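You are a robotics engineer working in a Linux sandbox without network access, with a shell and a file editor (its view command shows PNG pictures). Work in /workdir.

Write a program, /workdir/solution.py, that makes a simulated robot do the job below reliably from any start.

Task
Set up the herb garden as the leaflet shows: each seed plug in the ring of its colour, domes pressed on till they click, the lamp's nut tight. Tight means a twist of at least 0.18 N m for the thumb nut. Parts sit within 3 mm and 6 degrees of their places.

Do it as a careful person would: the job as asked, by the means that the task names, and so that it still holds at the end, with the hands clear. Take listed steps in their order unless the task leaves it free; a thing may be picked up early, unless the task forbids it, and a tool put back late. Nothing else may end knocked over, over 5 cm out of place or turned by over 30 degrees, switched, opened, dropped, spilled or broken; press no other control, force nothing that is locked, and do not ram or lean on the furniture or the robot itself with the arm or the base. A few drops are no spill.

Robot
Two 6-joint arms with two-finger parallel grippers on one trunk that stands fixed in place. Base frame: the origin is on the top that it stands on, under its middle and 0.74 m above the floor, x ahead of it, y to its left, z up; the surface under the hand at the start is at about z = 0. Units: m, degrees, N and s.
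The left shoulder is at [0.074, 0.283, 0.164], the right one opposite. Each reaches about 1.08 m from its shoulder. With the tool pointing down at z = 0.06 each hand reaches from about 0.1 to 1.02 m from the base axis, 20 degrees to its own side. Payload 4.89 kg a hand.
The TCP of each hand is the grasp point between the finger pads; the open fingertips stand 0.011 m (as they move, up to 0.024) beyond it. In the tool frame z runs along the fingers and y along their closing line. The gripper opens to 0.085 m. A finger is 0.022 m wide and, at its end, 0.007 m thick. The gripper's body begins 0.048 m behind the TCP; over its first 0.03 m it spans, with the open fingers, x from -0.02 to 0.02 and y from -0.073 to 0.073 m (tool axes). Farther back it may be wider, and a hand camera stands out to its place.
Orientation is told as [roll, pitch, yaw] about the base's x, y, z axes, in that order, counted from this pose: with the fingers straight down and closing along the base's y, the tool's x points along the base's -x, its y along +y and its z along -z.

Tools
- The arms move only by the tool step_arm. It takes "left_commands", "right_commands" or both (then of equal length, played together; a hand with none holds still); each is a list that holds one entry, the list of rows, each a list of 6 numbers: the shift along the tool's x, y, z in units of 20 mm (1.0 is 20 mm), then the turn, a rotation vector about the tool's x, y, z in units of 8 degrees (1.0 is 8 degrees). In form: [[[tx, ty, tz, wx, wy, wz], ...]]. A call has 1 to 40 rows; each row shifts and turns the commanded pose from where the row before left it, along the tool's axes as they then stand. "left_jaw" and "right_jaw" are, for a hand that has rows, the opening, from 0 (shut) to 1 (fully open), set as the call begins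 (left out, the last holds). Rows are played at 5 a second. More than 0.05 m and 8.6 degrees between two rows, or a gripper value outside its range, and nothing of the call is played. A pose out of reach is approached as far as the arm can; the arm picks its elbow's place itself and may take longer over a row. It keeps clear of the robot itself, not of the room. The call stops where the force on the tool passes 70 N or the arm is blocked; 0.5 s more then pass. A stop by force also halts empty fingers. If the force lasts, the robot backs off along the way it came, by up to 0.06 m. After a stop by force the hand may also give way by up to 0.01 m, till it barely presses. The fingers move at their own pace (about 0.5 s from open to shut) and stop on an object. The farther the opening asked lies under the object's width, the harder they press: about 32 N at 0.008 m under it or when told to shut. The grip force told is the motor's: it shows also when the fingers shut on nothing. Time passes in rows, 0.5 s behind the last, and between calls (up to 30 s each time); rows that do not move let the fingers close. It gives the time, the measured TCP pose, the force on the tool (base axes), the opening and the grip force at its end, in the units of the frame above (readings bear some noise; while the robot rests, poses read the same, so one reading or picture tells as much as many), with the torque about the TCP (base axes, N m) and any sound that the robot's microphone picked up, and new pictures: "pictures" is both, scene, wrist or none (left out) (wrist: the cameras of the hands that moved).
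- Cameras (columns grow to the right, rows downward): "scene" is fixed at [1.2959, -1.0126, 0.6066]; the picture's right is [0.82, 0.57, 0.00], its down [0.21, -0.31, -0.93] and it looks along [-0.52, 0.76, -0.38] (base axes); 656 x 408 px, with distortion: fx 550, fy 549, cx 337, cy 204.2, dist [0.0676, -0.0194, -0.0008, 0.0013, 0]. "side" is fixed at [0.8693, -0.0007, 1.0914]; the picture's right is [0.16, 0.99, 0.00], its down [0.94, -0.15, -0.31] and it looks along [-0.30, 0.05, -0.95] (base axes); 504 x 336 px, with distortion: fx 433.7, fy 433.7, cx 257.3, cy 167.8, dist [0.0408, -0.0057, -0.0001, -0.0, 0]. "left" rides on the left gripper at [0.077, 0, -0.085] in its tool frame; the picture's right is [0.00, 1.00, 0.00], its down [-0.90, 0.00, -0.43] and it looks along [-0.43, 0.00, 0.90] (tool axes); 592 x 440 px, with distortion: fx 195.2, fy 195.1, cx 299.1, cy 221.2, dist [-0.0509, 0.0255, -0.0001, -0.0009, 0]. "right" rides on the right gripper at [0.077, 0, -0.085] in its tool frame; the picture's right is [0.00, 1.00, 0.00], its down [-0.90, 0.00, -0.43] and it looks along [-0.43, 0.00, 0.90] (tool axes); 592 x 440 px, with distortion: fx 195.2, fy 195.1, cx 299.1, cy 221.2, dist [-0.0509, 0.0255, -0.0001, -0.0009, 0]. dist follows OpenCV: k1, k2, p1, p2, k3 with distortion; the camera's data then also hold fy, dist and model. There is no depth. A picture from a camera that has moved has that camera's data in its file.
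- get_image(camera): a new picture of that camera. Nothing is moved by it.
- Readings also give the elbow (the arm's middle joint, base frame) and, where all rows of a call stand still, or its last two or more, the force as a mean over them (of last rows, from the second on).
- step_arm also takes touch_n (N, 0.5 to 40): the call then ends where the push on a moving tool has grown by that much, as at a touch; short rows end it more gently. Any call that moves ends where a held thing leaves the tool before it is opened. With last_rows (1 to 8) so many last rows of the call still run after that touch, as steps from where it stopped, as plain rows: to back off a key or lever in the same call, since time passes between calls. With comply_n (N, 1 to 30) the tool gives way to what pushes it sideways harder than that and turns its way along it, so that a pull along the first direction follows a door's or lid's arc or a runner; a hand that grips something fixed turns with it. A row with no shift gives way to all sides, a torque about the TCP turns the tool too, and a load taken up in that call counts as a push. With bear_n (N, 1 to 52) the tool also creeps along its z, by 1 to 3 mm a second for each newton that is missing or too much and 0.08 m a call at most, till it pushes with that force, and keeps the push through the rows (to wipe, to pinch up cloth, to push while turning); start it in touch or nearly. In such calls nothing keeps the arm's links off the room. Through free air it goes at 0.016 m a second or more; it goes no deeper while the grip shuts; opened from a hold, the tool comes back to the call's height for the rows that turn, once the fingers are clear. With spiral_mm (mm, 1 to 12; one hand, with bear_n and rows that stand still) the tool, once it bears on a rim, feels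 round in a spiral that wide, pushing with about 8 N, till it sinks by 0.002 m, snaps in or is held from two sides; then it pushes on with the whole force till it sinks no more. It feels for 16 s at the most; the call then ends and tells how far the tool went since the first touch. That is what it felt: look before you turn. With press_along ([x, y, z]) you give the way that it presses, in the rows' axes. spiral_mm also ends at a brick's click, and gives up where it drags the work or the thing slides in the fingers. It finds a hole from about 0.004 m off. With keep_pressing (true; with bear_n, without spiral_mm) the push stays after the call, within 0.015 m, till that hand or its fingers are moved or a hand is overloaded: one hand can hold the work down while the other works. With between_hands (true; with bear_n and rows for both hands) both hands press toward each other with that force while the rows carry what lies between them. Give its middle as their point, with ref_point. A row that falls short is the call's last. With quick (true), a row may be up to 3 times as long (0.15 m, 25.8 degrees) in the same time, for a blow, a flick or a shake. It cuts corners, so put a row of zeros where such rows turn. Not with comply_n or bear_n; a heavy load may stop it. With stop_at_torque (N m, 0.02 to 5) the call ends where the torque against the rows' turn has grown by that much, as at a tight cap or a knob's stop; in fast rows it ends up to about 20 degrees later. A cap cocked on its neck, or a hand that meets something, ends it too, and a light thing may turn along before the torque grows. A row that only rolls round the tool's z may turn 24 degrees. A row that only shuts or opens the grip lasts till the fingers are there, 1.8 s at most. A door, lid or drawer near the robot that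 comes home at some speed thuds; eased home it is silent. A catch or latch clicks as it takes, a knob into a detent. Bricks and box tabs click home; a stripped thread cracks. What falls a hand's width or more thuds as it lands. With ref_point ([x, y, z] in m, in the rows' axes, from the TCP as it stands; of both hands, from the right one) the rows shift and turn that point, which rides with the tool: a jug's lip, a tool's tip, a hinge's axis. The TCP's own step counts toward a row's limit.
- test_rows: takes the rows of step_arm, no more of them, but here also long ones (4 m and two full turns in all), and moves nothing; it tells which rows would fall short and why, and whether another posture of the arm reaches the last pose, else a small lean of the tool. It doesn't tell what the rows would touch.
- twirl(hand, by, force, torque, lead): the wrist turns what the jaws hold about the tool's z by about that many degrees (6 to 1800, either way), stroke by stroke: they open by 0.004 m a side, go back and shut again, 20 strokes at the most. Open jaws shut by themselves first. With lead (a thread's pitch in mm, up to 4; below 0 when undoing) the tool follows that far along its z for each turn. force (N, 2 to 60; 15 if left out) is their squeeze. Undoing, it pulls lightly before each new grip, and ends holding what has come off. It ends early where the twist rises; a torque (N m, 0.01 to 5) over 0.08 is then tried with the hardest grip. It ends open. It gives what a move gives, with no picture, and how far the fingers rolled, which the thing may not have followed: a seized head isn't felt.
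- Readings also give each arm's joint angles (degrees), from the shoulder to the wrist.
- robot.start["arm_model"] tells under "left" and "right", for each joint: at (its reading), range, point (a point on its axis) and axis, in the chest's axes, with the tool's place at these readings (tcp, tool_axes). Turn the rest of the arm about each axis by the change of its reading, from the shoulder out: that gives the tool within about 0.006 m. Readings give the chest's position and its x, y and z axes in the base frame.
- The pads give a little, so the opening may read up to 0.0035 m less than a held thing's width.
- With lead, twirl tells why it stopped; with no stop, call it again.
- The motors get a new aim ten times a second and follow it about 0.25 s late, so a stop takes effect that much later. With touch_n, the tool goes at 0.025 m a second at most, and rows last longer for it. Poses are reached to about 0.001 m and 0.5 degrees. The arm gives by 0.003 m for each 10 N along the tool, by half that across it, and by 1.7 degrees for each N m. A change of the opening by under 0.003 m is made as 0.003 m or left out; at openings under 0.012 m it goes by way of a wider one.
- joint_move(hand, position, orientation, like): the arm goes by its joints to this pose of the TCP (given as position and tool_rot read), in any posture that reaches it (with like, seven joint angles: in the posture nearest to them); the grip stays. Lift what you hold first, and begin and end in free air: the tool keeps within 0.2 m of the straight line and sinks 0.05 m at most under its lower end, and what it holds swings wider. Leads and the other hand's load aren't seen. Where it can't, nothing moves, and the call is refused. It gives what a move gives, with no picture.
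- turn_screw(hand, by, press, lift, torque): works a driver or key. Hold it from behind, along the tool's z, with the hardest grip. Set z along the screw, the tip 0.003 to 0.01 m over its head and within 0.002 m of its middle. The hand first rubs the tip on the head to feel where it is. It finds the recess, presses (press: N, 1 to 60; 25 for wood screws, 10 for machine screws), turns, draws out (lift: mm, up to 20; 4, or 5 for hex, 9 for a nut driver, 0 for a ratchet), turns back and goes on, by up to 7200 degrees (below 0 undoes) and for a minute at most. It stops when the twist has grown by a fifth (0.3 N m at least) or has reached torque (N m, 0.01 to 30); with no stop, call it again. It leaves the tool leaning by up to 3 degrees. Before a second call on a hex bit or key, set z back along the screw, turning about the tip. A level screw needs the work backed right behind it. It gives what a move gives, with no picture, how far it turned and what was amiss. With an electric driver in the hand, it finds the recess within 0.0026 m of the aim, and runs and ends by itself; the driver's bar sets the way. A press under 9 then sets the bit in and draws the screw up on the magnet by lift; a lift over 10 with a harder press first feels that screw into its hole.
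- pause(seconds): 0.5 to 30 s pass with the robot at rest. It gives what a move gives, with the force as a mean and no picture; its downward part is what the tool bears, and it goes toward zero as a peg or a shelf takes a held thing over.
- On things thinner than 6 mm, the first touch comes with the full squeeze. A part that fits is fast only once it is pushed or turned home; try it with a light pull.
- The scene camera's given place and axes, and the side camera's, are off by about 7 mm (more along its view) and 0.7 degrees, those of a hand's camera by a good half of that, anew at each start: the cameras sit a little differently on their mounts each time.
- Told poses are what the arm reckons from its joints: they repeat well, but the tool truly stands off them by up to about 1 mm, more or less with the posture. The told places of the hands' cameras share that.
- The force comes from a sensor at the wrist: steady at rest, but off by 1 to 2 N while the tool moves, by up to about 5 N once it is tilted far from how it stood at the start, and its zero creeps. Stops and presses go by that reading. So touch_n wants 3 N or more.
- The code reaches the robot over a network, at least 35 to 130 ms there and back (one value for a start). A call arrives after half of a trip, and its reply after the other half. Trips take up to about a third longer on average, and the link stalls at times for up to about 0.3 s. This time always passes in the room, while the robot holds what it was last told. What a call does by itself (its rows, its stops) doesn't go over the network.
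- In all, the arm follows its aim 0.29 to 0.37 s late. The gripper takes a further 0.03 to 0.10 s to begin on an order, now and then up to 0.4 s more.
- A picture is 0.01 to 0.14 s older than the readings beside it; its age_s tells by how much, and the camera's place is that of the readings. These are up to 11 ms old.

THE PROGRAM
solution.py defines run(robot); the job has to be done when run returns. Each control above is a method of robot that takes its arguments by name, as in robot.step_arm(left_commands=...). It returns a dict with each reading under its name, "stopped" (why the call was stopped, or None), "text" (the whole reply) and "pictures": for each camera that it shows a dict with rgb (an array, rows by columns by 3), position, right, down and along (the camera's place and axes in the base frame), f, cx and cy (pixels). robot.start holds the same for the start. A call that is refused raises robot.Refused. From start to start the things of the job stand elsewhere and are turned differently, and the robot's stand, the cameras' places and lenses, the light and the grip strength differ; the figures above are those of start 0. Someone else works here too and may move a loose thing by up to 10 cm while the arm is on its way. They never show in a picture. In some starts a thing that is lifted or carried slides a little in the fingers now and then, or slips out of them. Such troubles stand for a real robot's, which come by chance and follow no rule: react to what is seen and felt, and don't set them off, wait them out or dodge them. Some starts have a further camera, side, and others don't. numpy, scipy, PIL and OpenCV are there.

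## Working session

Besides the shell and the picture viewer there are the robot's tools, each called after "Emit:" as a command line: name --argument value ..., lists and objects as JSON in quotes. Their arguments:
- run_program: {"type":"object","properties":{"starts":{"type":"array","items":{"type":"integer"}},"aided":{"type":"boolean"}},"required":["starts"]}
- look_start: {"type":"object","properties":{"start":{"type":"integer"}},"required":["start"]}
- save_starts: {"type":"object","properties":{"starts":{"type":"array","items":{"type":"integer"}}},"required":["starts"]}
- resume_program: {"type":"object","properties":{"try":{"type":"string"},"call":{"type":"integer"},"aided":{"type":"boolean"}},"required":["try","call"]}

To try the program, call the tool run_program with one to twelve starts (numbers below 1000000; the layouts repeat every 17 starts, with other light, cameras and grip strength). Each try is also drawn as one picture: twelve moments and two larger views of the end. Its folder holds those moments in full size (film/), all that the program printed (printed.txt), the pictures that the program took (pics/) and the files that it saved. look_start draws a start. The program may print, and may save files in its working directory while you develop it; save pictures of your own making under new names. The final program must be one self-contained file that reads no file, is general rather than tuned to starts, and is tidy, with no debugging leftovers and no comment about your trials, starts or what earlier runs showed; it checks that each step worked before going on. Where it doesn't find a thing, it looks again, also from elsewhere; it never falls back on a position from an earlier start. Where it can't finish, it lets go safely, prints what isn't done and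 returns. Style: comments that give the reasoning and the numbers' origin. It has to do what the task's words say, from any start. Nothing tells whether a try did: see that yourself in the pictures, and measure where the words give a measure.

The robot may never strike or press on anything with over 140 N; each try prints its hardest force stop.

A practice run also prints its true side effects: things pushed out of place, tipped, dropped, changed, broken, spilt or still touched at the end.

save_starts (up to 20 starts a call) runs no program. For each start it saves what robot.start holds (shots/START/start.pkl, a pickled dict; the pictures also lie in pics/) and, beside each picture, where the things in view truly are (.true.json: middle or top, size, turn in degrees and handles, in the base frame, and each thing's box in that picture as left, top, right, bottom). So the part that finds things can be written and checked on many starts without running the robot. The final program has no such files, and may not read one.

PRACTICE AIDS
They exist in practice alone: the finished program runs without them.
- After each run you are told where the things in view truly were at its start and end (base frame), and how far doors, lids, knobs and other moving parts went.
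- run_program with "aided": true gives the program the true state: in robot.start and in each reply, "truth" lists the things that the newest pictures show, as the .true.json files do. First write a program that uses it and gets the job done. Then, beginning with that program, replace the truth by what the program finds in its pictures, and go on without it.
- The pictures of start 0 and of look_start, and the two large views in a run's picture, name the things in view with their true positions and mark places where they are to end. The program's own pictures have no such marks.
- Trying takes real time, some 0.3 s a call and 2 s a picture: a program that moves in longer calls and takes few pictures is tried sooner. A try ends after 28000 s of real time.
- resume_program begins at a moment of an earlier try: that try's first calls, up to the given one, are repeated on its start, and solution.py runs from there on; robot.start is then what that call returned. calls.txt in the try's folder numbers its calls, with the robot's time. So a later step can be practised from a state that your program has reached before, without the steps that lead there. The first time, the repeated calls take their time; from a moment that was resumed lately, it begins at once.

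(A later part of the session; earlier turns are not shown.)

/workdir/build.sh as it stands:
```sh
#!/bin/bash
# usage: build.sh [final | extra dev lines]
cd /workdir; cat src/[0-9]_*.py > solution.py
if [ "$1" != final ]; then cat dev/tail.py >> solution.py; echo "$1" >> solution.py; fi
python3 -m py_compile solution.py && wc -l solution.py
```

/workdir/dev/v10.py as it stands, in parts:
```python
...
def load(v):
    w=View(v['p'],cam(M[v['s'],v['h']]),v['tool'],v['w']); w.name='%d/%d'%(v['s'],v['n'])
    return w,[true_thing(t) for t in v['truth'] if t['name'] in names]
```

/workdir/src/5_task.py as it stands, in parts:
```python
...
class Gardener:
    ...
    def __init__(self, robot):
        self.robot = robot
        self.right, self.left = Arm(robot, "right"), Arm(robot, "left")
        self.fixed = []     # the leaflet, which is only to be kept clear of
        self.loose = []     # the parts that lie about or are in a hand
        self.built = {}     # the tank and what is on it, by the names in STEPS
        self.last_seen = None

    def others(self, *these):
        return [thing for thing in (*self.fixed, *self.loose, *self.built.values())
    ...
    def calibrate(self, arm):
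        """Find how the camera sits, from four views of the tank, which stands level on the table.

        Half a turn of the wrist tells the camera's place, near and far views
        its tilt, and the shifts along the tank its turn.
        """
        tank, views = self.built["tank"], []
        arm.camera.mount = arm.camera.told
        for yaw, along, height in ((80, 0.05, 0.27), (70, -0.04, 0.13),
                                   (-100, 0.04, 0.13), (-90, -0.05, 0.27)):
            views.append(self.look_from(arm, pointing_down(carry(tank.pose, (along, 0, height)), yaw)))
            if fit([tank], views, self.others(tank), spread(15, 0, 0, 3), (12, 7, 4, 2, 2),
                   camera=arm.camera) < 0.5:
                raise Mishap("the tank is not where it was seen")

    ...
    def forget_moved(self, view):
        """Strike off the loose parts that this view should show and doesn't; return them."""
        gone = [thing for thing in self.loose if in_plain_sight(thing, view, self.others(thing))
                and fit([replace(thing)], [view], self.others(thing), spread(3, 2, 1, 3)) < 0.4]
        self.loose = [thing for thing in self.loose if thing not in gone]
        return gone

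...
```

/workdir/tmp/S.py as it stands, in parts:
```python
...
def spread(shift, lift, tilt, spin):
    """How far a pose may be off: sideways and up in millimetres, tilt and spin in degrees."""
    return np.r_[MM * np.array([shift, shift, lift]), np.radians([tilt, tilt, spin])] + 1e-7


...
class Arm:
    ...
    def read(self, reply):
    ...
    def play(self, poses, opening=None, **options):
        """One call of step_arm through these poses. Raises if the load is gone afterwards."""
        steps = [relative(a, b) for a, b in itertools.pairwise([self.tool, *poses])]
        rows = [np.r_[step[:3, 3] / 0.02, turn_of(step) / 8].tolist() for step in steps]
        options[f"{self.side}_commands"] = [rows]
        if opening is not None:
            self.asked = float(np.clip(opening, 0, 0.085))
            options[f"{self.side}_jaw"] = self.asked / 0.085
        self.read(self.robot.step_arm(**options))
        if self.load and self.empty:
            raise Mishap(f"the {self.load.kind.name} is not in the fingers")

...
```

```bash
cd /workdir && ls dev tmp shots | head -120 && python3 -c "
import pickle,numpy as np
s=pickle.load(open('shots/0/start.pkl','rb'))
for h in ('left','right'):
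    m=s['arm_model'][h]
    for k in m: print(h,k,np.round(m[k],3).tolist())
"; cat dev/p1.py
```

```text
dev:
base.py
c1.py
c2.py
c3.py
c4.py
col1.py
col2.py
d1.py
e1.py
e2.py
e3.py
e4.py
e5.py
e6.py
e_common.py
g1.py
g2.py
k1.py
l1.py
m1.py
m2.py
m3.py
m4.py
m5.py
meas.py
mont.py
p1.py
p2.py
p3.py
p4.py
rp.py
s1.py
s2.py
s3.py
t0.py
t1.py
t2.py
t3.py
tail.py
v10.py

shots:
0
1
10
11
12
13
14
15
16
2
3
4
5
6
7
8
9

tmp:
S.py
a.png
b.png
c.png
leaf.npy
leaf2.npy
leaf3.pkl
m0.png
m1.png
mounts010.pkl
p1a.txt
p1b.txt
par1.pkl
par2.pkl
par3.pkl
truth.txt
views010.pkl
left at [-5.87, 16.67, 0.0, 80.94, 97.59, 90.01, -5.89]
left range [[-170.0, 170.0], [-95.0, 112.0], [0.0, 0.0], [2.0, 164.0], [-66.0, 273.0], [-170.0, 170.0], [-175.0, 175.0]]
left point [[0.06, 0.42, 0.0], [0.074, 0.283, 0.0], [0.074, 0.283, 0.0], [0.182, 0.426, 0.407], [0.568, 0.465, 0.355], [0.582, 0.339, 0.355], [0.681, 0.349, 0.255]]
left axis [[0.0, 0.0, -1.0], [-0.102, 0.995, 0.0], [0.0, 0.0, 0.0], [-0.102, 0.995, 0.0], [0.102, -0.995, 0.0], [0.995, 0.102, -0.0], [0.0, -0.0, 1.0]]
from t0 import *
names={'herb tank':TANK,'planting deck':DECK,'lamp post':POST,'grow lamp':LAMP,'net basket':BASKET,'basil seed plug':PLUGS['green'],'chive seed plug':PLUGS['purple'],'catnip seed plug':PLUGS['orange'],'clear dome':DOME,'thumb nut':NUT}
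leaf=pickle.load(open('../tmp/leaf3.pkl','rb'))
def world(s):
    T=[]
    for t in json.load(open(f'/workdir/shots/{s}/pics/000_side.true.json'))['things']:
        k=names.get(t['name'])
        if not k: continue
        th=Thing(k,turn(Z,t['yaw']) if k is not POST else turn(Z,t["yaw"]+(90 if abs(np.sin(np.radians(t["yaw"])))>.7 else 0))@turn(X,90))
        if k is POST and th.pose[1,2]<0: th.pose=turn(Z,180)@th.pose
        th.pose[:3,3]=np.r_[np.array(t['centre'][:2])-th.middle[:2],t['foot_top_z'][0]-th.foot]; T.append(th)
    x,y,a=leaf[s]; T.append(Thing(LEAFLET,frame((x,y,0))@turn(Z,a)@frame((0,-.0965,0))))
    return T
if __name__=='__main__':
  for s in map(int,sys.argv[1].split(',')):
    robot=types.SimpleNamespace(start=pickle.load(open(f'../shots/{s}/start.pkl','rb')))
    g=Gardener(robot); W=world(s); g.fixed=[W[-1]]; g.built={'tank':[t for t in W if t.kind is TANK][0]}; g.loose=[t for t in W[:-1] if t.kind is not TANK]
    t0=time.time(); g.choose_parking(); out=['park %s'%[a.parking[:3,3].round(2).tolist() for a in(g.right,g.left)]]
    for name,kind,sup,off in STEPS:
        seat=g.seat(g.built[sup],off)
        P=[t for t in g.loose if t.kind is kind]
        if not P: out.append(name+' MISSING'); g.built[name]=Thing(kind,seat); continue
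        cost,gr,part=min([(*g.room(arm,p).best_grasp(p,seat),p) for p in P for arm in(g.right,g.left)],key=lambda o:o[0])
        if gr is None: out.append(name+' NONE')
        else:
            room=g.room(gr.arm,part); tool=part.pose@gr.hold; c2,spin=room.best_seat(kind,gr.hold,seat,gr.width+SPARE,tool); t2=seat@turn(Z,spin)@gr.hold; j1,j2=gr.arm.solve(tool),gr.arm.solve(t2)
            out.append('%s:%s c%.1f tilt%d j6 %d>%d L%d/%d'%(name[-5:],gr.arm.side[0],cost,angle(tool[:3,2],-Z),j1[5],j2[5],room.for_links(j1)*1000,room.for_links(j2)*1000)+('' if kind.round else ' cam%d'%angle(t2[:3,0]*(1,1,0),seat[:3,1])))
        part.pose=seat; g.loose.remove(part); g.built[name]=part
    print(s,'tank yaw %d'%heading(g.built['tank'].pose),'%.1fs'%(time.time()-t0),' | '.join(out))Traceback (most recent call last):
  File "<string>", line 6, in <module>
    for k in m: print(h,k,np.round(m[k],3).tolist())
                          ~~~~~~~~^^^^^^^^
    return _wrapfunc(a, 'round', decimals=decimals, out=out)
    return _wrapit(obj, method, *args, **kwds)
    result = getattr(arr, method)(*args, **kwds)
numpy._core._exceptions._UFuncOutputCastingError: Cannot cast ufunc 'multiply' output from dtype('float64') to dtype('bool') with casting rule 'same_kind'
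```

```bash
cd /workdir && cat dev/rp.py dev/t0.py; cat dev/p4.py
```

```text
"""Replay a recorded try offline.  python3 rp.py RUN [-v] ; module use: replay(RUN, hook)"""
from t0 import *
import os, traceback
names={'herb tank':TANK,'planting deck':DECK,'lamp post':POST,'grow lamp':LAMP,'net basket':BASKET,'basil seed plug':PLUGS['green'],'chive seed plug':PLUGS['purple'],'catnip seed plug':PLUGS['orange'],'clear dome':DOME,'thumb nut':NUT,'herb garden leaflet':LEAFLET}
class End(BaseException): pass
class Replay:
    class Refused(Exception): pass
    def __init__(s,run,upto=None):
        s.dir='/workdir/runs/'+run; s.start,s.log=pickle.load(open(s.dir+'/record.pkl','rb')); s.n=0; s.upto=upto or len(s.log); s.truth=s.start.get('truth',[]); s.verbose=False
        files=[f for f in sorted(glob.glob(s.dir+'/pics/*.png'),key=lambda f:int(os.path.basename(f).split('_')[0])) if not os.path.basename(f).startswith('000')]; s.files=dict(zip([i+1 for i,l in enumerate(s.log) if l[2].get('pictures')],files))
    def __getattr__(s,name):
        def call(**a):
            if s.n>=s.upto: raise End('end of record')
            if name=='get_image':
                while s.log[s.n][0]!='get_image' and s.n<s.upto-1: s.n+=1; s.catch_up()
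            elif s.log[s.n][0]=='get_image' and s.n: # an extra move that the record lacks
                k=s.n
                while s.log[k][0]=='get_image': k-=1
                return s.log[k][2]
            nm,args,r,_=s.log[s.n]; s.n+=1
            if 'refused' in r: raise s.Refused(r['refused'])
            r=dict(r); r['pictures']={c:dict(p,rgb=cv2.imread(s.files[s.n])[:,:,::-1].copy()) for c,p in r['pictures'].items()}
            if r.get('truth'): s.truth=r['truth']
            if s.verbose and nm!='get_image': print('   ',brief(s.n,nm,args,r))
            return r
        return call
    def catch_up(s):
        r=s.log[s.n-1][2]
        for a in s.arms:
            if a.side+'_position' in r: a.read(r)
def brief(n,nm,args,r):
    h='left' if 'left_commands' in args or args.get('hand')=='left' else 'right'
    return '#%d t=%.0f %s %s rows %d %s -> p %s rot %s F %s w %.1f g %.0f %s %s'%(n,r['t'],nm[:5],h[0],len(args.get(h+'_commands',[[]])[0]),{k:(round(v,3) if isinstance(v,float) else v) for k,v in args.items() if 'commands' not in k and k!='press_along'},np.round(np.array(r[h+'_position'])*1000,1).tolist(),r[h+'_tool_rot'],r[h+'_ft_force'],r[h+'_width']*1000,r[h+'_finger_force'],(r['stopped'] or '')[:75],[l for l in r['text'].split('\n') if l.startswith(('heard','fingers rolled')) or 'leant' in l] or '')
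def vs_truth(t,truth):
    c=[x for x in truth if names.get(x['name']) is t.kind]
    if not c: return ''
    lo,hi=t.points.min(0),t.points.max(0); x=min(c,key=lambda x:np.linalg.norm(np.array(x['centre'])-t.middle))
    return ' err %s true yaw %.0f tilt %s'%(np.round((t.middle-x['centre'])*1000,1).tolist(),x['yaw'],x.get('tilt',''))
FITS=[]
def replay(run,upto=None,verbose=True,quiet_search=True):
    R=Replay(run,upto); R.verbose=verbose; fit0,search0,look0,init0=S.fit,S.search,S.Arm.look,S.Arm.__init__; depth=[0]; R.arms=[]; R.views={}
    def fit(things,views,others,doubt,*a,**k):
        before=[replace(t) for t in things]; sure=fit0(things,views,others,doubt,*a,**k)
        if not depth[0]:
            who=sys._getframe(1).f_code.co_name
            FITS.append(dict(who=who,n=R.n,before=before,after=[replace(t) for t in things],views=list(views),others=[replace(t) for t in others],doubt=doubt,a=a,k=k,sure=sure,truth=R.truth))
            if verbose and (who!='forget_moved' or sure<.55): print('  fit[%d] %s v%s %.2f %s moved %s%s%s'%(len(FITS)-1,who,[v.n for v in views],sure,desc(things[0]),np.round((things[0].middle-before[0].middle)*1000,1).tolist(),vs_truth(things[0],R.truth),' mount %s'%mdesc(k['camera']) if k.get('camera') else ''))
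        return sure
    def search(kind,view,*a,**k):
        depth[0]+=1; res=search0(kind,view,*a,**k); depth[0]-=1
        if verbose and res: print('  search v%d'%view.n,[desc(t) for t in res[:4]])
        return res
    def look(self): v=look0(self); v.n=R.n; R.views[R.n]=v; return v
    def init(self,*a): init0(self,*a); R.arms.append(self)
    S.fit,S.search,S.Arm.look,S.Arm.__init__=fit,search,look,init
    g0=S.Gardener.__init__
    def ginit(self,r): g0(self,r); R.g=self
    S.Gardener.__init__=ginit
    try: S.run(R)
    except End as e: print(e)
    except Exception: traceback.print_exc()
    S.fit,S.search,S.Arm.look,S.Arm.__init__,S.Gardener.__init__=fit0,search0,look0,init0,g0
    return R
def show(ids,scale=2,crop=True,path='../tmp/a.png',width=1800):
    sheet([overlay(v,FITS[i]['after'],FITS[i]['others'],scale=scale,crop=crop,text='%d v%d %.2f'%(i,v.n,FITS[i]['sure'])) for i in ids for v in FITS[i]['views']],path,width)
if __name__=='__main__':
    R=replay(sys.argv[1],int(sys.argv[2]) if len(sys.argv)>2 and sys.argv[2]!='0' else None)
    if len(sys.argv)>3: show(list(map(int,sys.argv[3].split(','))),scale=float(sys.argv[4]) if len(sys.argv)>4 else 2,crop=len(sys.argv)<=5)
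import sys, json, time, pickle, numpy as np, cv2, glob, types
src=''.join(open(f).read() for f in sorted(glob.glob('/workdir/src/[0-9]_*.py')))
S=types.ModuleType('S'); sys.modules['S']=S; open('/workdir/tmp/S.py','w').write(src); exec(compile(src,'/workdir/tmp/S.py','exec'),S.__dict__)
from S import *
from meas import sheet
def loadpic(path):
    j=json.load(open(path+'.json')); j['rgb']=cv2.imread(path+'.png')[:,:,::-1].copy()
    for k in('position','right','down','along'): j[k]=np.array(j[k])
    return j
_st=pickle.load(open('/workdir/shots/0/start.pkl','rb'))
def _told(p): return frame(p['position'],Rotation.from_matrix(np.c_[p['right'],p['down'],p['along']]).as_matrix())
_M={h:relative(frame(_st[h+'_position'],np.diag([-1.,1,-1])),_told(_st['pictures'][h])) for h in('left','right')}
_a=np.radians(25.5)
NOM=frame((.077,0,-.085),np.c_[(0,1,0),(-np.cos(_a),0,-np.sin(_a)),(-np.sin(_a),0,np.cos(_a))])
def cam(m=(0,)*6):
    c=Camera.__new__(Camera); c.told=NOM; c.mount=NOM@twist(np.r_[np.array(m[:3])*1e-3,np.radians(m[3:])],np.zeros(3)); return c
CAM0={'left':cam([4.4,2.1,-3.5,.05,0,-.24]),'right':cam([3.3,2.1,-7.7,-.09,-.6,-.24])}
def view0(path,w=0.085,camera=None):
    p=loadpic('/workdir/runs/'+path); h='left' if 'left' in path else 'right'
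    v=View(p,camera or CAM0[h],_told(p)@np.linalg.inv(_M[h]),w); v.name=path; return v
def overlay(v,things,others=(),scale=2,crop=True,hand=False,text=''):
    P,pull,off,found=observe(things,v,others,2); col=found==1; u=v.project(P) if len(P) else np.empty((0,2)); H,W=v.lab.shape[:2]
    x0,y0,x1,y1=0,0,W,H
    if crop and len(u): x0,y0=np.maximum(u.min(0)-14,0).astype(int); x1,y1=np.minimum(u.max(0)+14,[W,H]).astype(int)
    im=cv2.resize(v.picture['rgb'][y0:y1,x0:x1],None,fx=scale,fy=scale,interpolation=cv2.INTER_CUBIC)
    if hand:
        gx,gy=np.meshgrid(np.arange(x0,x1,4.),np.arange(y0,y1,4.)); pj=v.picture
        K=np.array([[pj['f'],0,pj['cx']],[0,pj['fy'],pj['cy']],[0,0,1]]); x=cv2.undistortPoints(np.c_[gx.ravel(),gy.ravel()].reshape(-1,1,2),K,np.array(pj['dist'],float)).reshape(-1,2)
        d,_=v.first_hit(carry(v.pose,np.c_[x,np.ones(len(x))]),v.hand.solids(),1.5e-3)
        for a,b in zip(gx.ravel()[np.isfinite(d)],gy.ravel()[np.isfinite(d)]): im[int((b-y0)*scale),int((a-x0)*scale)]=(0,255,255)
    for a,o,f,c in zip(u,off,found,col):
        k=((0,0,255) if c else (0,200,255)) if f and abs(o)<1 else (255,0,0)
        cv2.circle(im,(int(round((a[0]-x0+.5)*scale-.5)),int(round((a[1]-y0+.5)*scale-.5))),1,k,-1)
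    if text: cv2.putText(im,text,(2,11),0,.4,(255,255,0))
    return im
def desc(t): return '%s (%.1f %.1f %.1f) yaw %.1f tilt %.1f'%(t.kind.name,*(t.pose[:3,3]*1000),heading(t.pose),t.tilt)
def mdesc(c): m=relative(NOM,c.mount); return np.round(np.r_[m[:3,3]*1000,turn_of(m)],2)
np.set_printoptions(suppress=True,linewidth=200)
from p1 import *
def ray(path,u):
    p=loadpic(path); K=np.array([[p['f'],0,p['cx']],[0,p['fy'],p['cy']],[0,0,1]]); x=cv2.undistortPoints(np.array([[u]],float),K,np.array(p['dist'],float)).ravel()
    return p['position'],unit(x[0]*p['right']+x[1]*p['down']+p['along'])
R=[ray('../runs/010_start9/pics/004_right',(1200-656,277)),ray('../shots/3/pics/000_scene',(92,500-440)),ray('../shots/13/pics/000_scene',(1828-1312,470-440))]
A=np.array([[-d[1],d[0]] for o,d in R]); b=np.array([a@o[:2] for a,(o,d) in zip(A,R)]); P=np.linalg.lstsq(A,b,rcond=None)[0]; print(P,A@P-b,[o[2]+d[2]*np.linalg.norm(P-o[:2])/np.linalg.norm(d[:2]) for o,d in R])
for s in (3,12,13):
    robot=types.SimpleNamespace(start=pickle.load(open(f'../shots/{s}/start.pkl','rb'))); g=Gardener(robot); W=world(s); L=W[-1]; goal=frame((.31,0,0))@turn(Z,90)
    for arm in (g.right,g.left):
      for along in (-.1,0,.1):
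        out=[]
        for flip in (0,180):
          for lean in (-30,0,30):
            hold=frame((along,.1485*.93,.007+.257*.93))@turn(X,-30)@DOWN@turn(Z,flip)@turn(Y,lean); r=[]
            for pose in (L.pose,goal):
                j=arm.solve(pose@hold)
                if j is None: r.append('--'); continue
                c,rad=arm.skeleton(j); r.append('pan%d j5 %d j6 %d pole%d leaf%d'%(j[0],j[4],j[5],(np.linalg.norm(c[:,:2]-P,axis=1)-rad).min()*1000,(cdist(c[:-3],Thing(LEAFLET,pose).points).min(1)-rad[:-3]).min()*1000))
            if '--' not in r: out.append('   f%d l%d: %s'%(flip,lean,' > '.join(r)))
        print(s,arm.side,along); print('\n'.join(out))
```

```bash
cd /workdir && python3 - <<'E'
import re
p='src/5_task.py'; s=open(p).read()
s=s.replace("camera=arm.camera) < 0.5:","camera=arm.camera) < 0.45:")
s=s.replace("spread(3, 2, 1, 3)) < 0.4]","spread(3, 2, 1, 3)) < 0.45]")
s=s.replace("        self.last_seen = None\n","        self.last_seen = None\n        self.taken_from = None\n")
open(p,'w').write(s)
E
./build.sh ""
```

```text
1465 solution.py
```

Emit:
run_program --starts '[1,2,4,6]' --aided true

```text
start 1: the program ran to its end; ended at 438 s after 197 calls; force stops 0; side effects: none; picture: runs/011_start1/film.png
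truly, at the start (base frame, m): herb tank middle [0.528, -0.111, 0.038], turned 166.0 degrees; planting deck middle [0.448, -0.425, 0.016], turned 96.0 degrees; net basket middle [0.554, -0.504, 0.035], turned 96.0 degrees; basil seed plug middle [0.629, 0.232, 0.04], turned 91.0 degrees; net basket middle [0.545, -0.415, 0.035], turned 96.0 degrees; chive seed plug middle [0.631, 0.097, 0.04], turned 91.0 degrees; net basket middle [0.535, -0.326, 0.035], turned 96.0 degrees; catnip seed plug middle [0.63, 0.164, 0.04], turned 91.0 degrees; lamp post middle [0.56, 0.197, 0.022], turned -179.0 degrees; grow lamp middle [0.459, 0.196, 0.019], turned 91.0 degrees; clear dome middle [0.63, -0.496, 0.023], turned 96.0 degrees; clear dome middle [0.62, -0.407, 0.023], turned 96.0 degrees; clear dome middle [0.61, -0.318, 0.023], turned 96.0 degrees; thumb nut middle [0.629, 0.297, 0.013], turned 91.0 degrees; herb garden tray middle [0.523, -0.417, 0.008], turned 96.0 degrees; herb garden tray middle [0.538, 0.196, 0.009], turned 91.0 degrees
truly, at the end (base frame, m): herb tank middle [0.528, -0.111, 0.038], turned 166.0 degrees; planting deck middle [0.532, -0.1, 0.079], turned 166.0 degrees; net basket middle [0.53, -0.105, 0.074], turned 141.0 degrees; basil seed plug middle [0.629, 0.231, 0.04], turned 90.0 degrees; net basket middle [0.607, -0.125, 0.074], turned 124.0 degrees; chive seed plug middle [0.631, 0.097, 0.04], turned 91.0 degrees; net basket middle [0.452, -0.086, 0.074], turned 127.0 degrees; catnip seed plug middle [0.63, 0.164, 0.04], turned 91.0 degrees; lamp post middle [0.56, 0.197, 0.022], turned -179.0 degrees; grow lamp middle [0.459, 0.196, 0.019], turned 91.0 degrees; clear dome middle [0.63, -0.496, 0.023], turned 96.0 degrees; clear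 dome middle [0.62, -0.407, 0.023], turned 96.0 degrees; clear dome middle [0.61, -0.318, 0.023], turned 96.0 degrees; thumb nut middle [0.629, 0.297, 0.013], turned 91.0 degrees; herb garden tray middle [0.523, -0.417, 0.008], turned 96.0 degrees; green shorts middle [0.286, -0.712, 0.036], its own corners (two of the hem, then the upper outer ends) [[0.246, -0.76, 0.005], [0.356, -0.74, 0.005], [0.373, -0.763, 0.03], [0.243, -0.803, 0.009]], the middle of its top edge [0.371, -0.72, 0.049], 19% lying open
Done: deck.
Done: green basket.
Done: purple basket.
Done: orange basket.
The green plug has to be tried again: the left arm can't get there.
The green plug has to be tried again: the left arm can't get there.
The green plug has to be tried again: the left arm can't get there.
The green plug has to be tried again: the left arm can't get there.
The green plug has to be tried again: the left arm can't get there.
The green plug has to be tried again: the left arm can't get there.
Stopped: the green plug could not be fitted. Not done: green plug, purple plug, orange plug, green dome, purple dome, orange dome, post, lamp, thumb nut.
calls 197 cpu 79 wall 453

start 2: the program ran to its end; ended at 1284 s after 716 calls; force stops 0; side effects: none; picture: runs/011_start2/film.png
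truly, at the start (base frame, m): herb tank middle [0.463, -0.093, 0.038], turned -33.0 degrees; planting deck middle [0.386, -0.408, 0.016], turned 89.0 degrees; net basket middle [0.481, -0.5, 0.035], turned 89.0 degrees; basil seed plug middle [0.568, 0.238, 0.04], turned 87.0 degrees; net basket middle [0.483, -0.41, 0.035], turned 89.0 degrees; chive seed plug middle [0.56, 0.103, 0.04], turned 87.0 degrees; net basket middle [0.486, -0.321, 0.035], turned 89.0 degrees; catnip seed plug middle [0.564, 0.17, 0.04], turned 87.0 degrees; lamp post middle [0.496, 0.207, 0.022], turned 177.0 degrees; grow lamp middle [0.396, 0.213, 0.019], turned 87.0 degrees; clear dome middle [0.557, -0.502, 0.023], turned 89.0 degrees; clear dome middle [0.559, -0.412, 0.023], turned 89.0 degrees; clear dome middle [0.562, -0.323, 0.023], turned 89.0 degrees; thumb nut middle [0.572, 0.303, 0.013], turned 87.0 degrees; herb garden tray middle [0.461, -0.41, 0.008], turned 89.0 degrees; herb garden tray middle [0.474, 0.208, 0.009], turned 87.0 degrees
truly, at the end (base frame, m): herb tank middle [0.464, -0.092, 0.038], turned -33.0 degrees; planting deck middle [0.459, -0.101, 0.079], turned -33.0 degrees; net basket middle [0.528, -0.14, 0.074], turned 132.0 degrees; basil seed plug middle [0.397, -0.051, 0.083], turned 74.0 degrees; net basket middle [0.396, -0.051, 0.074], turned 131.0 degrees; chive seed plug middle [0.461, -0.096, 0.083], turned 65.0 degrees; net basket middle [0.462, -0.096, 0.074], turned 117.0 degrees; catnip seed plug middle [0.528, -0.139, 0.083], turned 67.0 degrees; lamp post middle [0.496, 0.207, 0.022], turned 177.0 degrees; grow lamp middle [0.396, 0.213, 0.019], turned 87.0 degrees; clear dome middle [0.557, -0.502, 0.023], turned 89.0 degrees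; clear dome middle [0.572, -0.414, 0.023], turned 90.0 degrees; clear dome middle [0.562, -0.323, 0.023], turned 89.0 degrees; thumb nut middle [0.572, 0.303, 0.013], turned 87.0 degrees; herb garden tray middle [0.461, -0.41, 0.008], turned 89.0 degrees; herb garden tray middle [0.474, 0.208, 0.009], turned 87.0 degrees
Done: deck.
Done: green basket.
The purple basket has to be tried again: the basket was not where it had been seen.
Done: purple basket.
Done: orange basket.
Done: green plug.
Done: purple plug.
Done: orange plug.
The green dome has to be tried again: the dome does not go in.
The green dome has to be tried again: the dome does not go in.
The green dome has to be tried again: the dome does not go in.
The green dome has to be tried again: the dome does not go in.
The green dome has to be tried again: the dome does not go in.
The green dome has to be tried again: the dome does not go in.
Stopped: the green dome could not be fitted. Not done: green dome, purple dome, orange dome, post, lamp, thumb nut.
calls 716 cpu 164 wall 1816

start 4: the program ran to its end; ended at 1351 s after 722 calls; force stops 0; side effects: none; picture: runs/011_start4/film.png
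truly, at the start (base frame, m): herb tank middle [0.532, -0.114, 0.038], turned -158.0 degrees; planting deck middle [0.453, -0.406, 0.016], turned 83.0 degrees; net basket middle [0.538, -0.507, 0.035], turned 83.0 degrees; basil seed plug middle [0.634, 0.264, 0.04], turned 88.0 degrees; net basket middle [0.55, -0.418, 0.035], turned 83.0 degrees; chive seed plug middle [0.628, 0.129, 0.04], turned 88.0 degrees; net basket middle [0.561, -0.33, 0.035], turned 83.0 degrees; catnip seed plug middle [0.631, 0.196, 0.04], turned 88.0 degrees; lamp post middle [0.562, 0.232, 0.022], turned 178.0 degrees; grow lamp middle [0.462, 0.236, 0.019], turned 88.0 degrees; clear dome middle [0.614, -0.517, 0.023], turned 83.0 degrees; clear dome middle [0.625, -0.428, 0.023], turned 83.0 degrees; clear dome middle [0.636, -0.339, 0.023], turned 83.0 degrees; thumb nut middle [0.636, 0.329, 0.013], turned 88.0 degrees; herb garden tray middle [0.54, 0.233, 0.009], turned 88.0 degrees; herb garden tray middle [0.528, -0.416, 0.008], turned 83.0 degrees
truly, at the end (base frame, m): herb tank middle [0.532, -0.114, 0.038], turned -158.0 degrees; planting deck middle [0.528, -0.102, 0.079], turned -158.0 degrees; net basket middle [0.531, -0.107, 0.074], turned 127.0 degrees; basil seed plug middle [0.605, -0.076, 0.083], turned 46.0 degrees; net basket middle [0.605, -0.077, 0.074], turned 126.0 degrees; chive seed plug middle [0.532, -0.107, 0.083], turned 67.0 degrees; net basket middle [0.457, -0.138, 0.074], turned 95.0 degrees; catnip seed plug middle [0.458, -0.138, 0.083], turned 46.0 degrees; lamp post middle [0.557, 0.226, 0.022], turned -177.0 degrees; grow lamp middle [0.462, 0.236, 0.019], turned 88.0 degrees; clear dome middle [0.457, -0.138, 0.116], turned 130.0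 degrees; clear dome middle [0.605, -0.077, 0.116], turned 121.0 degrees; clear dome middle [0.531, -0.107, 0.116], turned 103.0 degrees; thumb nut middle [0.636, 0.329, 0.013], turned 88.0 degrees; herb garden tray middle [0.528, -0.416, 0.008], turned 83.0 degrees; green shorts middle [0.286, -0.712, 0.036], its own corners (two of the hem, then the upper outer ends) [[0.246, -0.76, 0.005], [0.356, -0.741, 0.005], [0.373, -0.763, 0.03], [0.243, -0.803, 0.009]], the middle of its top edge [0.371, -0.72, 0.049], 19% lying open
Done: deck.
Done: green basket.
Done: purple basket.
Done: orange basket.
Done: green plug.
Done: purple plug.
Done: orange plug.
   # 206 ['heard: snap']
Done: green dome.
   # 244 ['heard: snap']
Done: purple dome.
   # 302 ['heard: snap']
Done: orange dome.
The post has to be tried again: the post was not where it had been seen.
The post has to be tried again: the post is not in the fingers.
The post has to be tried again: the post does not go in.
The post has to be tried again: the post does not go in.
The post has to be tried again: the post does not go in.
The post has to be tried again: the post does not go in.
Stopped: the post could not be fitted. Not done: post, lamp, thumb nut.
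calls 722 cpu 130 wall 1623

start 6: the program ran to its end; ended at 1238 s after 696 calls; force stops 0; side effects: none; picture: runs/011_start6/film.png
truly, at the start (base frame, m): herb tank middle [0.518, -0.066, 0.038], turned -152.0 degrees; planting deck middle [0.45, -0.376, 0.016], turned 90.0 degrees; net basket middle [0.548, -0.466, 0.035], turned 90.0 degrees; basil seed plug middle [0.612, 0.289, 0.04], turned 90.0 degrees; net basket middle [0.547, -0.376, 0.035], turned 90.0 degrees; chive seed plug middle [0.612, 0.154, 0.04], turned 90.0 degrees; net basket middle [0.547, -0.286, 0.035], turned 90.0 degrees; catnip seed plug middle [0.612, 0.221, 0.04], turned 90.0 degrees; lamp post middle [0.542, 0.255, 0.022], turned 180.0 degrees; grow lamp middle [0.442, 0.254, 0.019], turned 90.0 degrees; clear dome middle [0.624, -0.465, 0.023], turned 90.0 degrees; clear dome middle [0.623, -0.376, 0.023], turned 90.0 degrees; clear dome middle [0.623, -0.286, 0.023], turned 90.0 degrees; thumb nut middle [0.612, 0.354, 0.013], turned 90.0 degrees; herb garden tray middle [0.52, 0.254, 0.009], turned 90.0 degrees; herb garden tray middle [0.525, -0.376, 0.008], turned 90.0 degrees
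truly, at the end (base frame, m): herb tank middle [0.518, -0.066, 0.038], turned -153.0 degrees; planting deck middle [0.514, -0.056, 0.079], turned -153.0 degrees; net basket middle [0.445, -0.098, 0.074], turned 134.0 degrees; basil seed plug middle [0.588, -0.024, 0.083], turned 85.0 degrees; net basket middle [0.588, -0.024, 0.074], turned 143.0 degrees; chive seed plug middle [0.518, -0.061, 0.083], turned 57.0 degrees; net basket middle [0.517, -0.061, 0.074], turned 104.0 degrees; catnip seed plug middle [0.446, -0.098, 0.083], turned 56.0 degrees; lamp post middle [0.542, 0.255, 0.022], turned 180.0 degrees; grow lamp middle [0.442, 0.254, 0.019], turned 90.0 degrees; clear dome middle [0.624, -0.465, 0.023], turned 90.0 degrees; clear dome middle [0.633, -0.381, 0.023], turned 92.0 degrees; clear dome middle [0.623, -0.286, 0.023], turned 90.0 degrees; thumb nut middle [0.612, 0.354, 0.013], turned 90.0 degrees; herb garden tray middle [0.525, -0.376, 0.008], turned 90.0 degrees; green shorts middle [0.286, -0.662, 0.036], its own corners (two of the hem, then the upper outer ends) [[0.246, -0.71, 0.005], [0.356, -0.691, 0.005], [0.373, -0.713, 0.03], [0.243, -0.753, 0.009]], the middle of its top edge [0.371, -0.67, 0.049], 19% lying open
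Done: deck.
Done: green basket.
Done: purple basket.
Done: orange basket.
Done: green plug.
Done: purple plug.
Done: orange plug.
The green dome has to be tried again: the dome does not go in.
The green dome has to be tried again: the dome does not go in.
The green dome has to be tried again: the dome does not go in.
The green dome has to be tried again: the dome does not go in.
The green dome has to be tried again: the dome does not go in.
The green dome has to be tried again: the dome does not go in.
Stopped: the green dome could not be fitted. Not done: green dome, purple dome, orange dome, post, lamp, thumb nut.
calls 696 cpu 127 wall 1655
```

```bash
cd /workdir/dev && cat > lg.py <<'E'
"""print the raw log of a run: lg.py RUN from to"""
import sys,pickle,numpy as np
def brief(n,nm,args,r):
    if 'refused' in r: return '#%d %s REFUSED %s'%(n,nm,r['refused'])
    if nm=='get_image': return '#%d img %s'%(n,args['camera'])
    h='left' if 'left_commands' in args or args.get('hand')=='left' else 'right'
    return '#%d t%.0f %s%s r%d %s p%s %s F%s w%.1f g%.0f %s %s'%(n,r['t'],'' if nm=='step_arm' else nm+' ',h[0],len(args.get(h+'_commands',[[]])[0]),' '.join('%s=%s'%(k.replace(h+'_',''),round(v,3) if isinstance(v,float) else v) for k,v in args.items() if 'commands' not in k and k not in('press_along','hand')),np.round(np.array(r[h+'_position'])*1000,1).tolist(),r[h+'_tool_rot'],r[h+'_ft_force'],r[h+'_width']*1000,r[h+'_finger_force'],(r['stopped'] or '')[:60],[l for l in r['text'].split('\n') if l.startswith(('heard','fingers rolled')) or 'leant' in l] or '')
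if __name__=='__main__':
    st,log=pickle.load(open('/workdir/runs/%s/record.pkl'%sys.argv[1],'rb'))
    for i in range(int(sys.argv[2]),min(int(sys.argv[3]),len(log))+1): print(brief(i,*log[i-1][:3]).replace(', ',','))
E
python3 lg.py 011_start6 160 215
```

```text
#160 img left
#161 t380 l r8  p[613.9,222.1,103.6] [-0.6,-0.2,-14.7] F[0.4,-0.5,0.1] w48.0 g0  
#162 img left
#163 t381 l r3  p[613.0,221.2,104.0] [0.1,-0.2,-14.7] F[0.3,-0.5,0.3] w48.0 g0  
#164 t383 l r3  p[612.4,222.1,104.6] [0.1,-0.2,-14.7] F[0.4,-0.9,-0.1] w48.0 g0  
#165 t384 l r3  p[613.2,221.4,104.5] [-0.3,0.2,-14.7] F[0.0,-0.4,-0.1] w48.0 g0  
#166 t387 l r9 touch_n=4 p[613.1,221.4,83.9] [-0.3,0.2,-14.7] F[0.4,-0.3,0.2] w48.0 g0  
#167 t388 l r4 jaw=0.355 p[613.2,221.3,84.2] [0.1,0.5,-14.7] F[0.1,-0.4,0.4] w34.8 g20  
#168 t394 l r25  p[497.2,-154.6,207.9] [-0.1,0.3,-47.7] F[0.4,-0.2,0.0] w34.8 g19  
#169 img left
#170 t397 l r7  p[446.1,-98.5,187.6] [-0.1,0.3,-47.7] F[0.5,-0.7,-0.1] w34.8 g19  
#171 img left
#172 t399 l r3  p[445.4,-99.2,187.5] [-0.2,-0.2,-47.7] F[0.3,-0.3,-0.3] w34.8 g19  
#173 t400 l r3  p[445.4,-99.2,187.4] [-0.2,-0.2,-47.7] F[0.2,-0.4,0.0] w34.8 g19  
#174 t402 l r3  p[444.8,-98.2,187.2] [0.1,-0.2,-48.1] F[0.4,-0.2,-0.4] w34.8 g19  
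#175 t407 l r26 touch_n=4 p[445.2,-98.0,127.1] [0.1,-0.3,-48.1] F[0.2,-0.3,0.6] w34.8 g19 stopped in row 26 (left hand): the force on the tool changed 
#176 t409 l r3 jaw=0.562 p[445.2,-98.0,127.0] [0.1,-0.3,-48.1] F[0.4,-0.3,0.1] w47.5 g0  
#177 t411 l r6  p[444.4,-98.8,168.0] [0.2,0.1,-48.1] F[0.5,-0.6,-0.4] w47.5 g0  
#178 img left
#179 t424 l r31  p[351.0,450.2,379.1] [-0.1,0.1,-0.2] F[0.6,-0.6,-0.3] w47.5 g0  
#180 t430 r r26 jaw=0.718 p[700.0,-391.8,118.1] [-0.2,-0.1,-12.5] F[0.1,0.0,-0.2] w60.7 g0  
#181 img right
#182 t432 r r8  p[623.6,-376.7,67.7] [0.2,0.2,-12.0] F[0.1,0.2,-0.1] w60.7 g0  
#183 img right
#184 t434 r r3  p[623.6,-376.7,66.7] [-0.2,-0.2,-12.5] F[-0.3,0.1,-0.4] w60.7 g0  
#185 t435 r r3  p[624.4,-375.9,67.8] [-0.2,-0.2,-12.5] F[-0.2,0.1,-0.9] w60.7 g0  
#186 t437 r r3  p[624.5,-376.0,67.7] [0.2,0.2,-12.5] F[0.2,0.2,-0.5] w60.7 g0  
#187 t440 r r12 touch_n=4 p[623.6,-375.4,36.8] [0.2,0.2,-12.5] F[0.3,0.0,0.1] w60.7 g0  
#188 t442 r r4 jaw=0.0 p[624.0,-375.9,36.9] [0.2,0.2,-12.5] F[0.5,0.4,-0.5] w47.3 g40  
#189 t447 r r22  p[657.1,11.1,175.4] [0.1,0.1,27.2] F[-0.1,-0.3,-0.7] w47.3 g40  
#190 img right
#191 t449 r r7  p[588.1,-24.4,156.2] [0.1,0.1,27.7] F[-0.1,0.2,-0.6] w47.3 g40  
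#192 img right
#193 t451 r r3  p[589.4,-22.4,154.0] [-0.1,2.9,27.7] F[0.4,-0.1,-0.4] w47.3 g39  
#194 t452 r r3  p[590.5,-22.4,153.8] [-0.1,2.4,27.7] F[0.1,0.0,-0.8] w47.3 g39  
#195 t454 r r3  p[590.4,-22.4,153.8] [-0.1,2.4,27.7] F[0.2,0.0,-0.8] w47.3 g39  
#196 t457 r r12 touch_n=4 p[589.5,-22.8,131.8] [-0.1,2.4,27.7] F[0.1,0.1,0.1] w47.3 g39 stopped in row 12 (right hand): the force on the tool change 
#197 t458 r r3 bear_n=6 p[589.8,-22.6,131.4] [-0.1,2.1,27.7] F[-1.3,-1.0,5.8] w47.3 g39  
#198 t459 r r3  p[589.9,-22.5,150.9] [-0.1,2.4,27.7] F[0.3,0.1,-1.1] w47.3 g39  
#199 img right
#200 t461 r r3  p[589.7,-22.5,153.9] [-0.1,2.4,27.7] F[0.4,0.4,-1.4] w47.3 g39  
#201 t462 r r3  p[589.7,-22.5,153.8] [-0.1,2.9,27.7] F[0.6,0.1,-1.2] w47.3 g39  
#202 t464 r r3  p[590.2,-23.3,154.6] [-0.1,2.4,27.7] F[0.4,0.0,-1.0] w47.3 g39  
#203 t467 r r12 touch_n=4 p[590.0,-23.1,131.9] [-0.1,2.4,27.7] F[-0.3,0.0,0.8] w47.3 g39 stopped in row 12 (right hand): the force on the tool change 
#204 t468 r r3 bear_n=6 p[590.4,-22.8,131.6] [-0.1,2.3,27.7] F[-2.5,-1.4,6.3] w47.3 g40  
#205 t469 r r3  p[590.6,-22.9,151.2] [-0.1,2.4,27.7] F[0.1,0.2,-1.2] w47.3 g40  
#206 img right
#207 t471 r r3  p[589.6,-23.4,153.8] [-0.1,2.4,27.7] F[0.5,0.2,-1.1] w47.3 g40  
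#208 t472 r r3  p[589.1,-22.5,153.7] [-0.1,2.4,27.7] F[0.7,0.0,-1.1] w47.3 g39  
#209 t474 r r3  p[588.9,-22.6,154.7] [-0.1,2.4,27.2] F[0.2,0.0,-1.1] w47.3 g39  
#210 t477 r r12 touch_n=4 p[589.2,-23.6,131.9] [-0.1,2.4,27.2] F[0.2,0.1,0.6] w47.3 g39 stopped in row 12 (right hand): the force on the tool change 
#211 t478 r r3 bear_n=6 p[589.6,-23.4,131.4] [-0.1,2.1,27.2] F[-1.5,-0.9,6.3] w47.3 g39  
#212 t479 r r3  p[589.2,-23.5,150.6] [-0.1,2.6,27.2] F[0.3,0.0,-1.0] w47.3 g39  
#213 img right
#214 t481 r r3  p[590.6,-21.5,154.4] [-0.1,2.6,27.7] F[0.0,0.3,-1.0] w47.3 g39  
#215 t482 r r3  p[591.0,-22.3,153.3] [-0.1,2.1,27.2] F[-0.3,0.3,-1.0] w47.3 g39  
```

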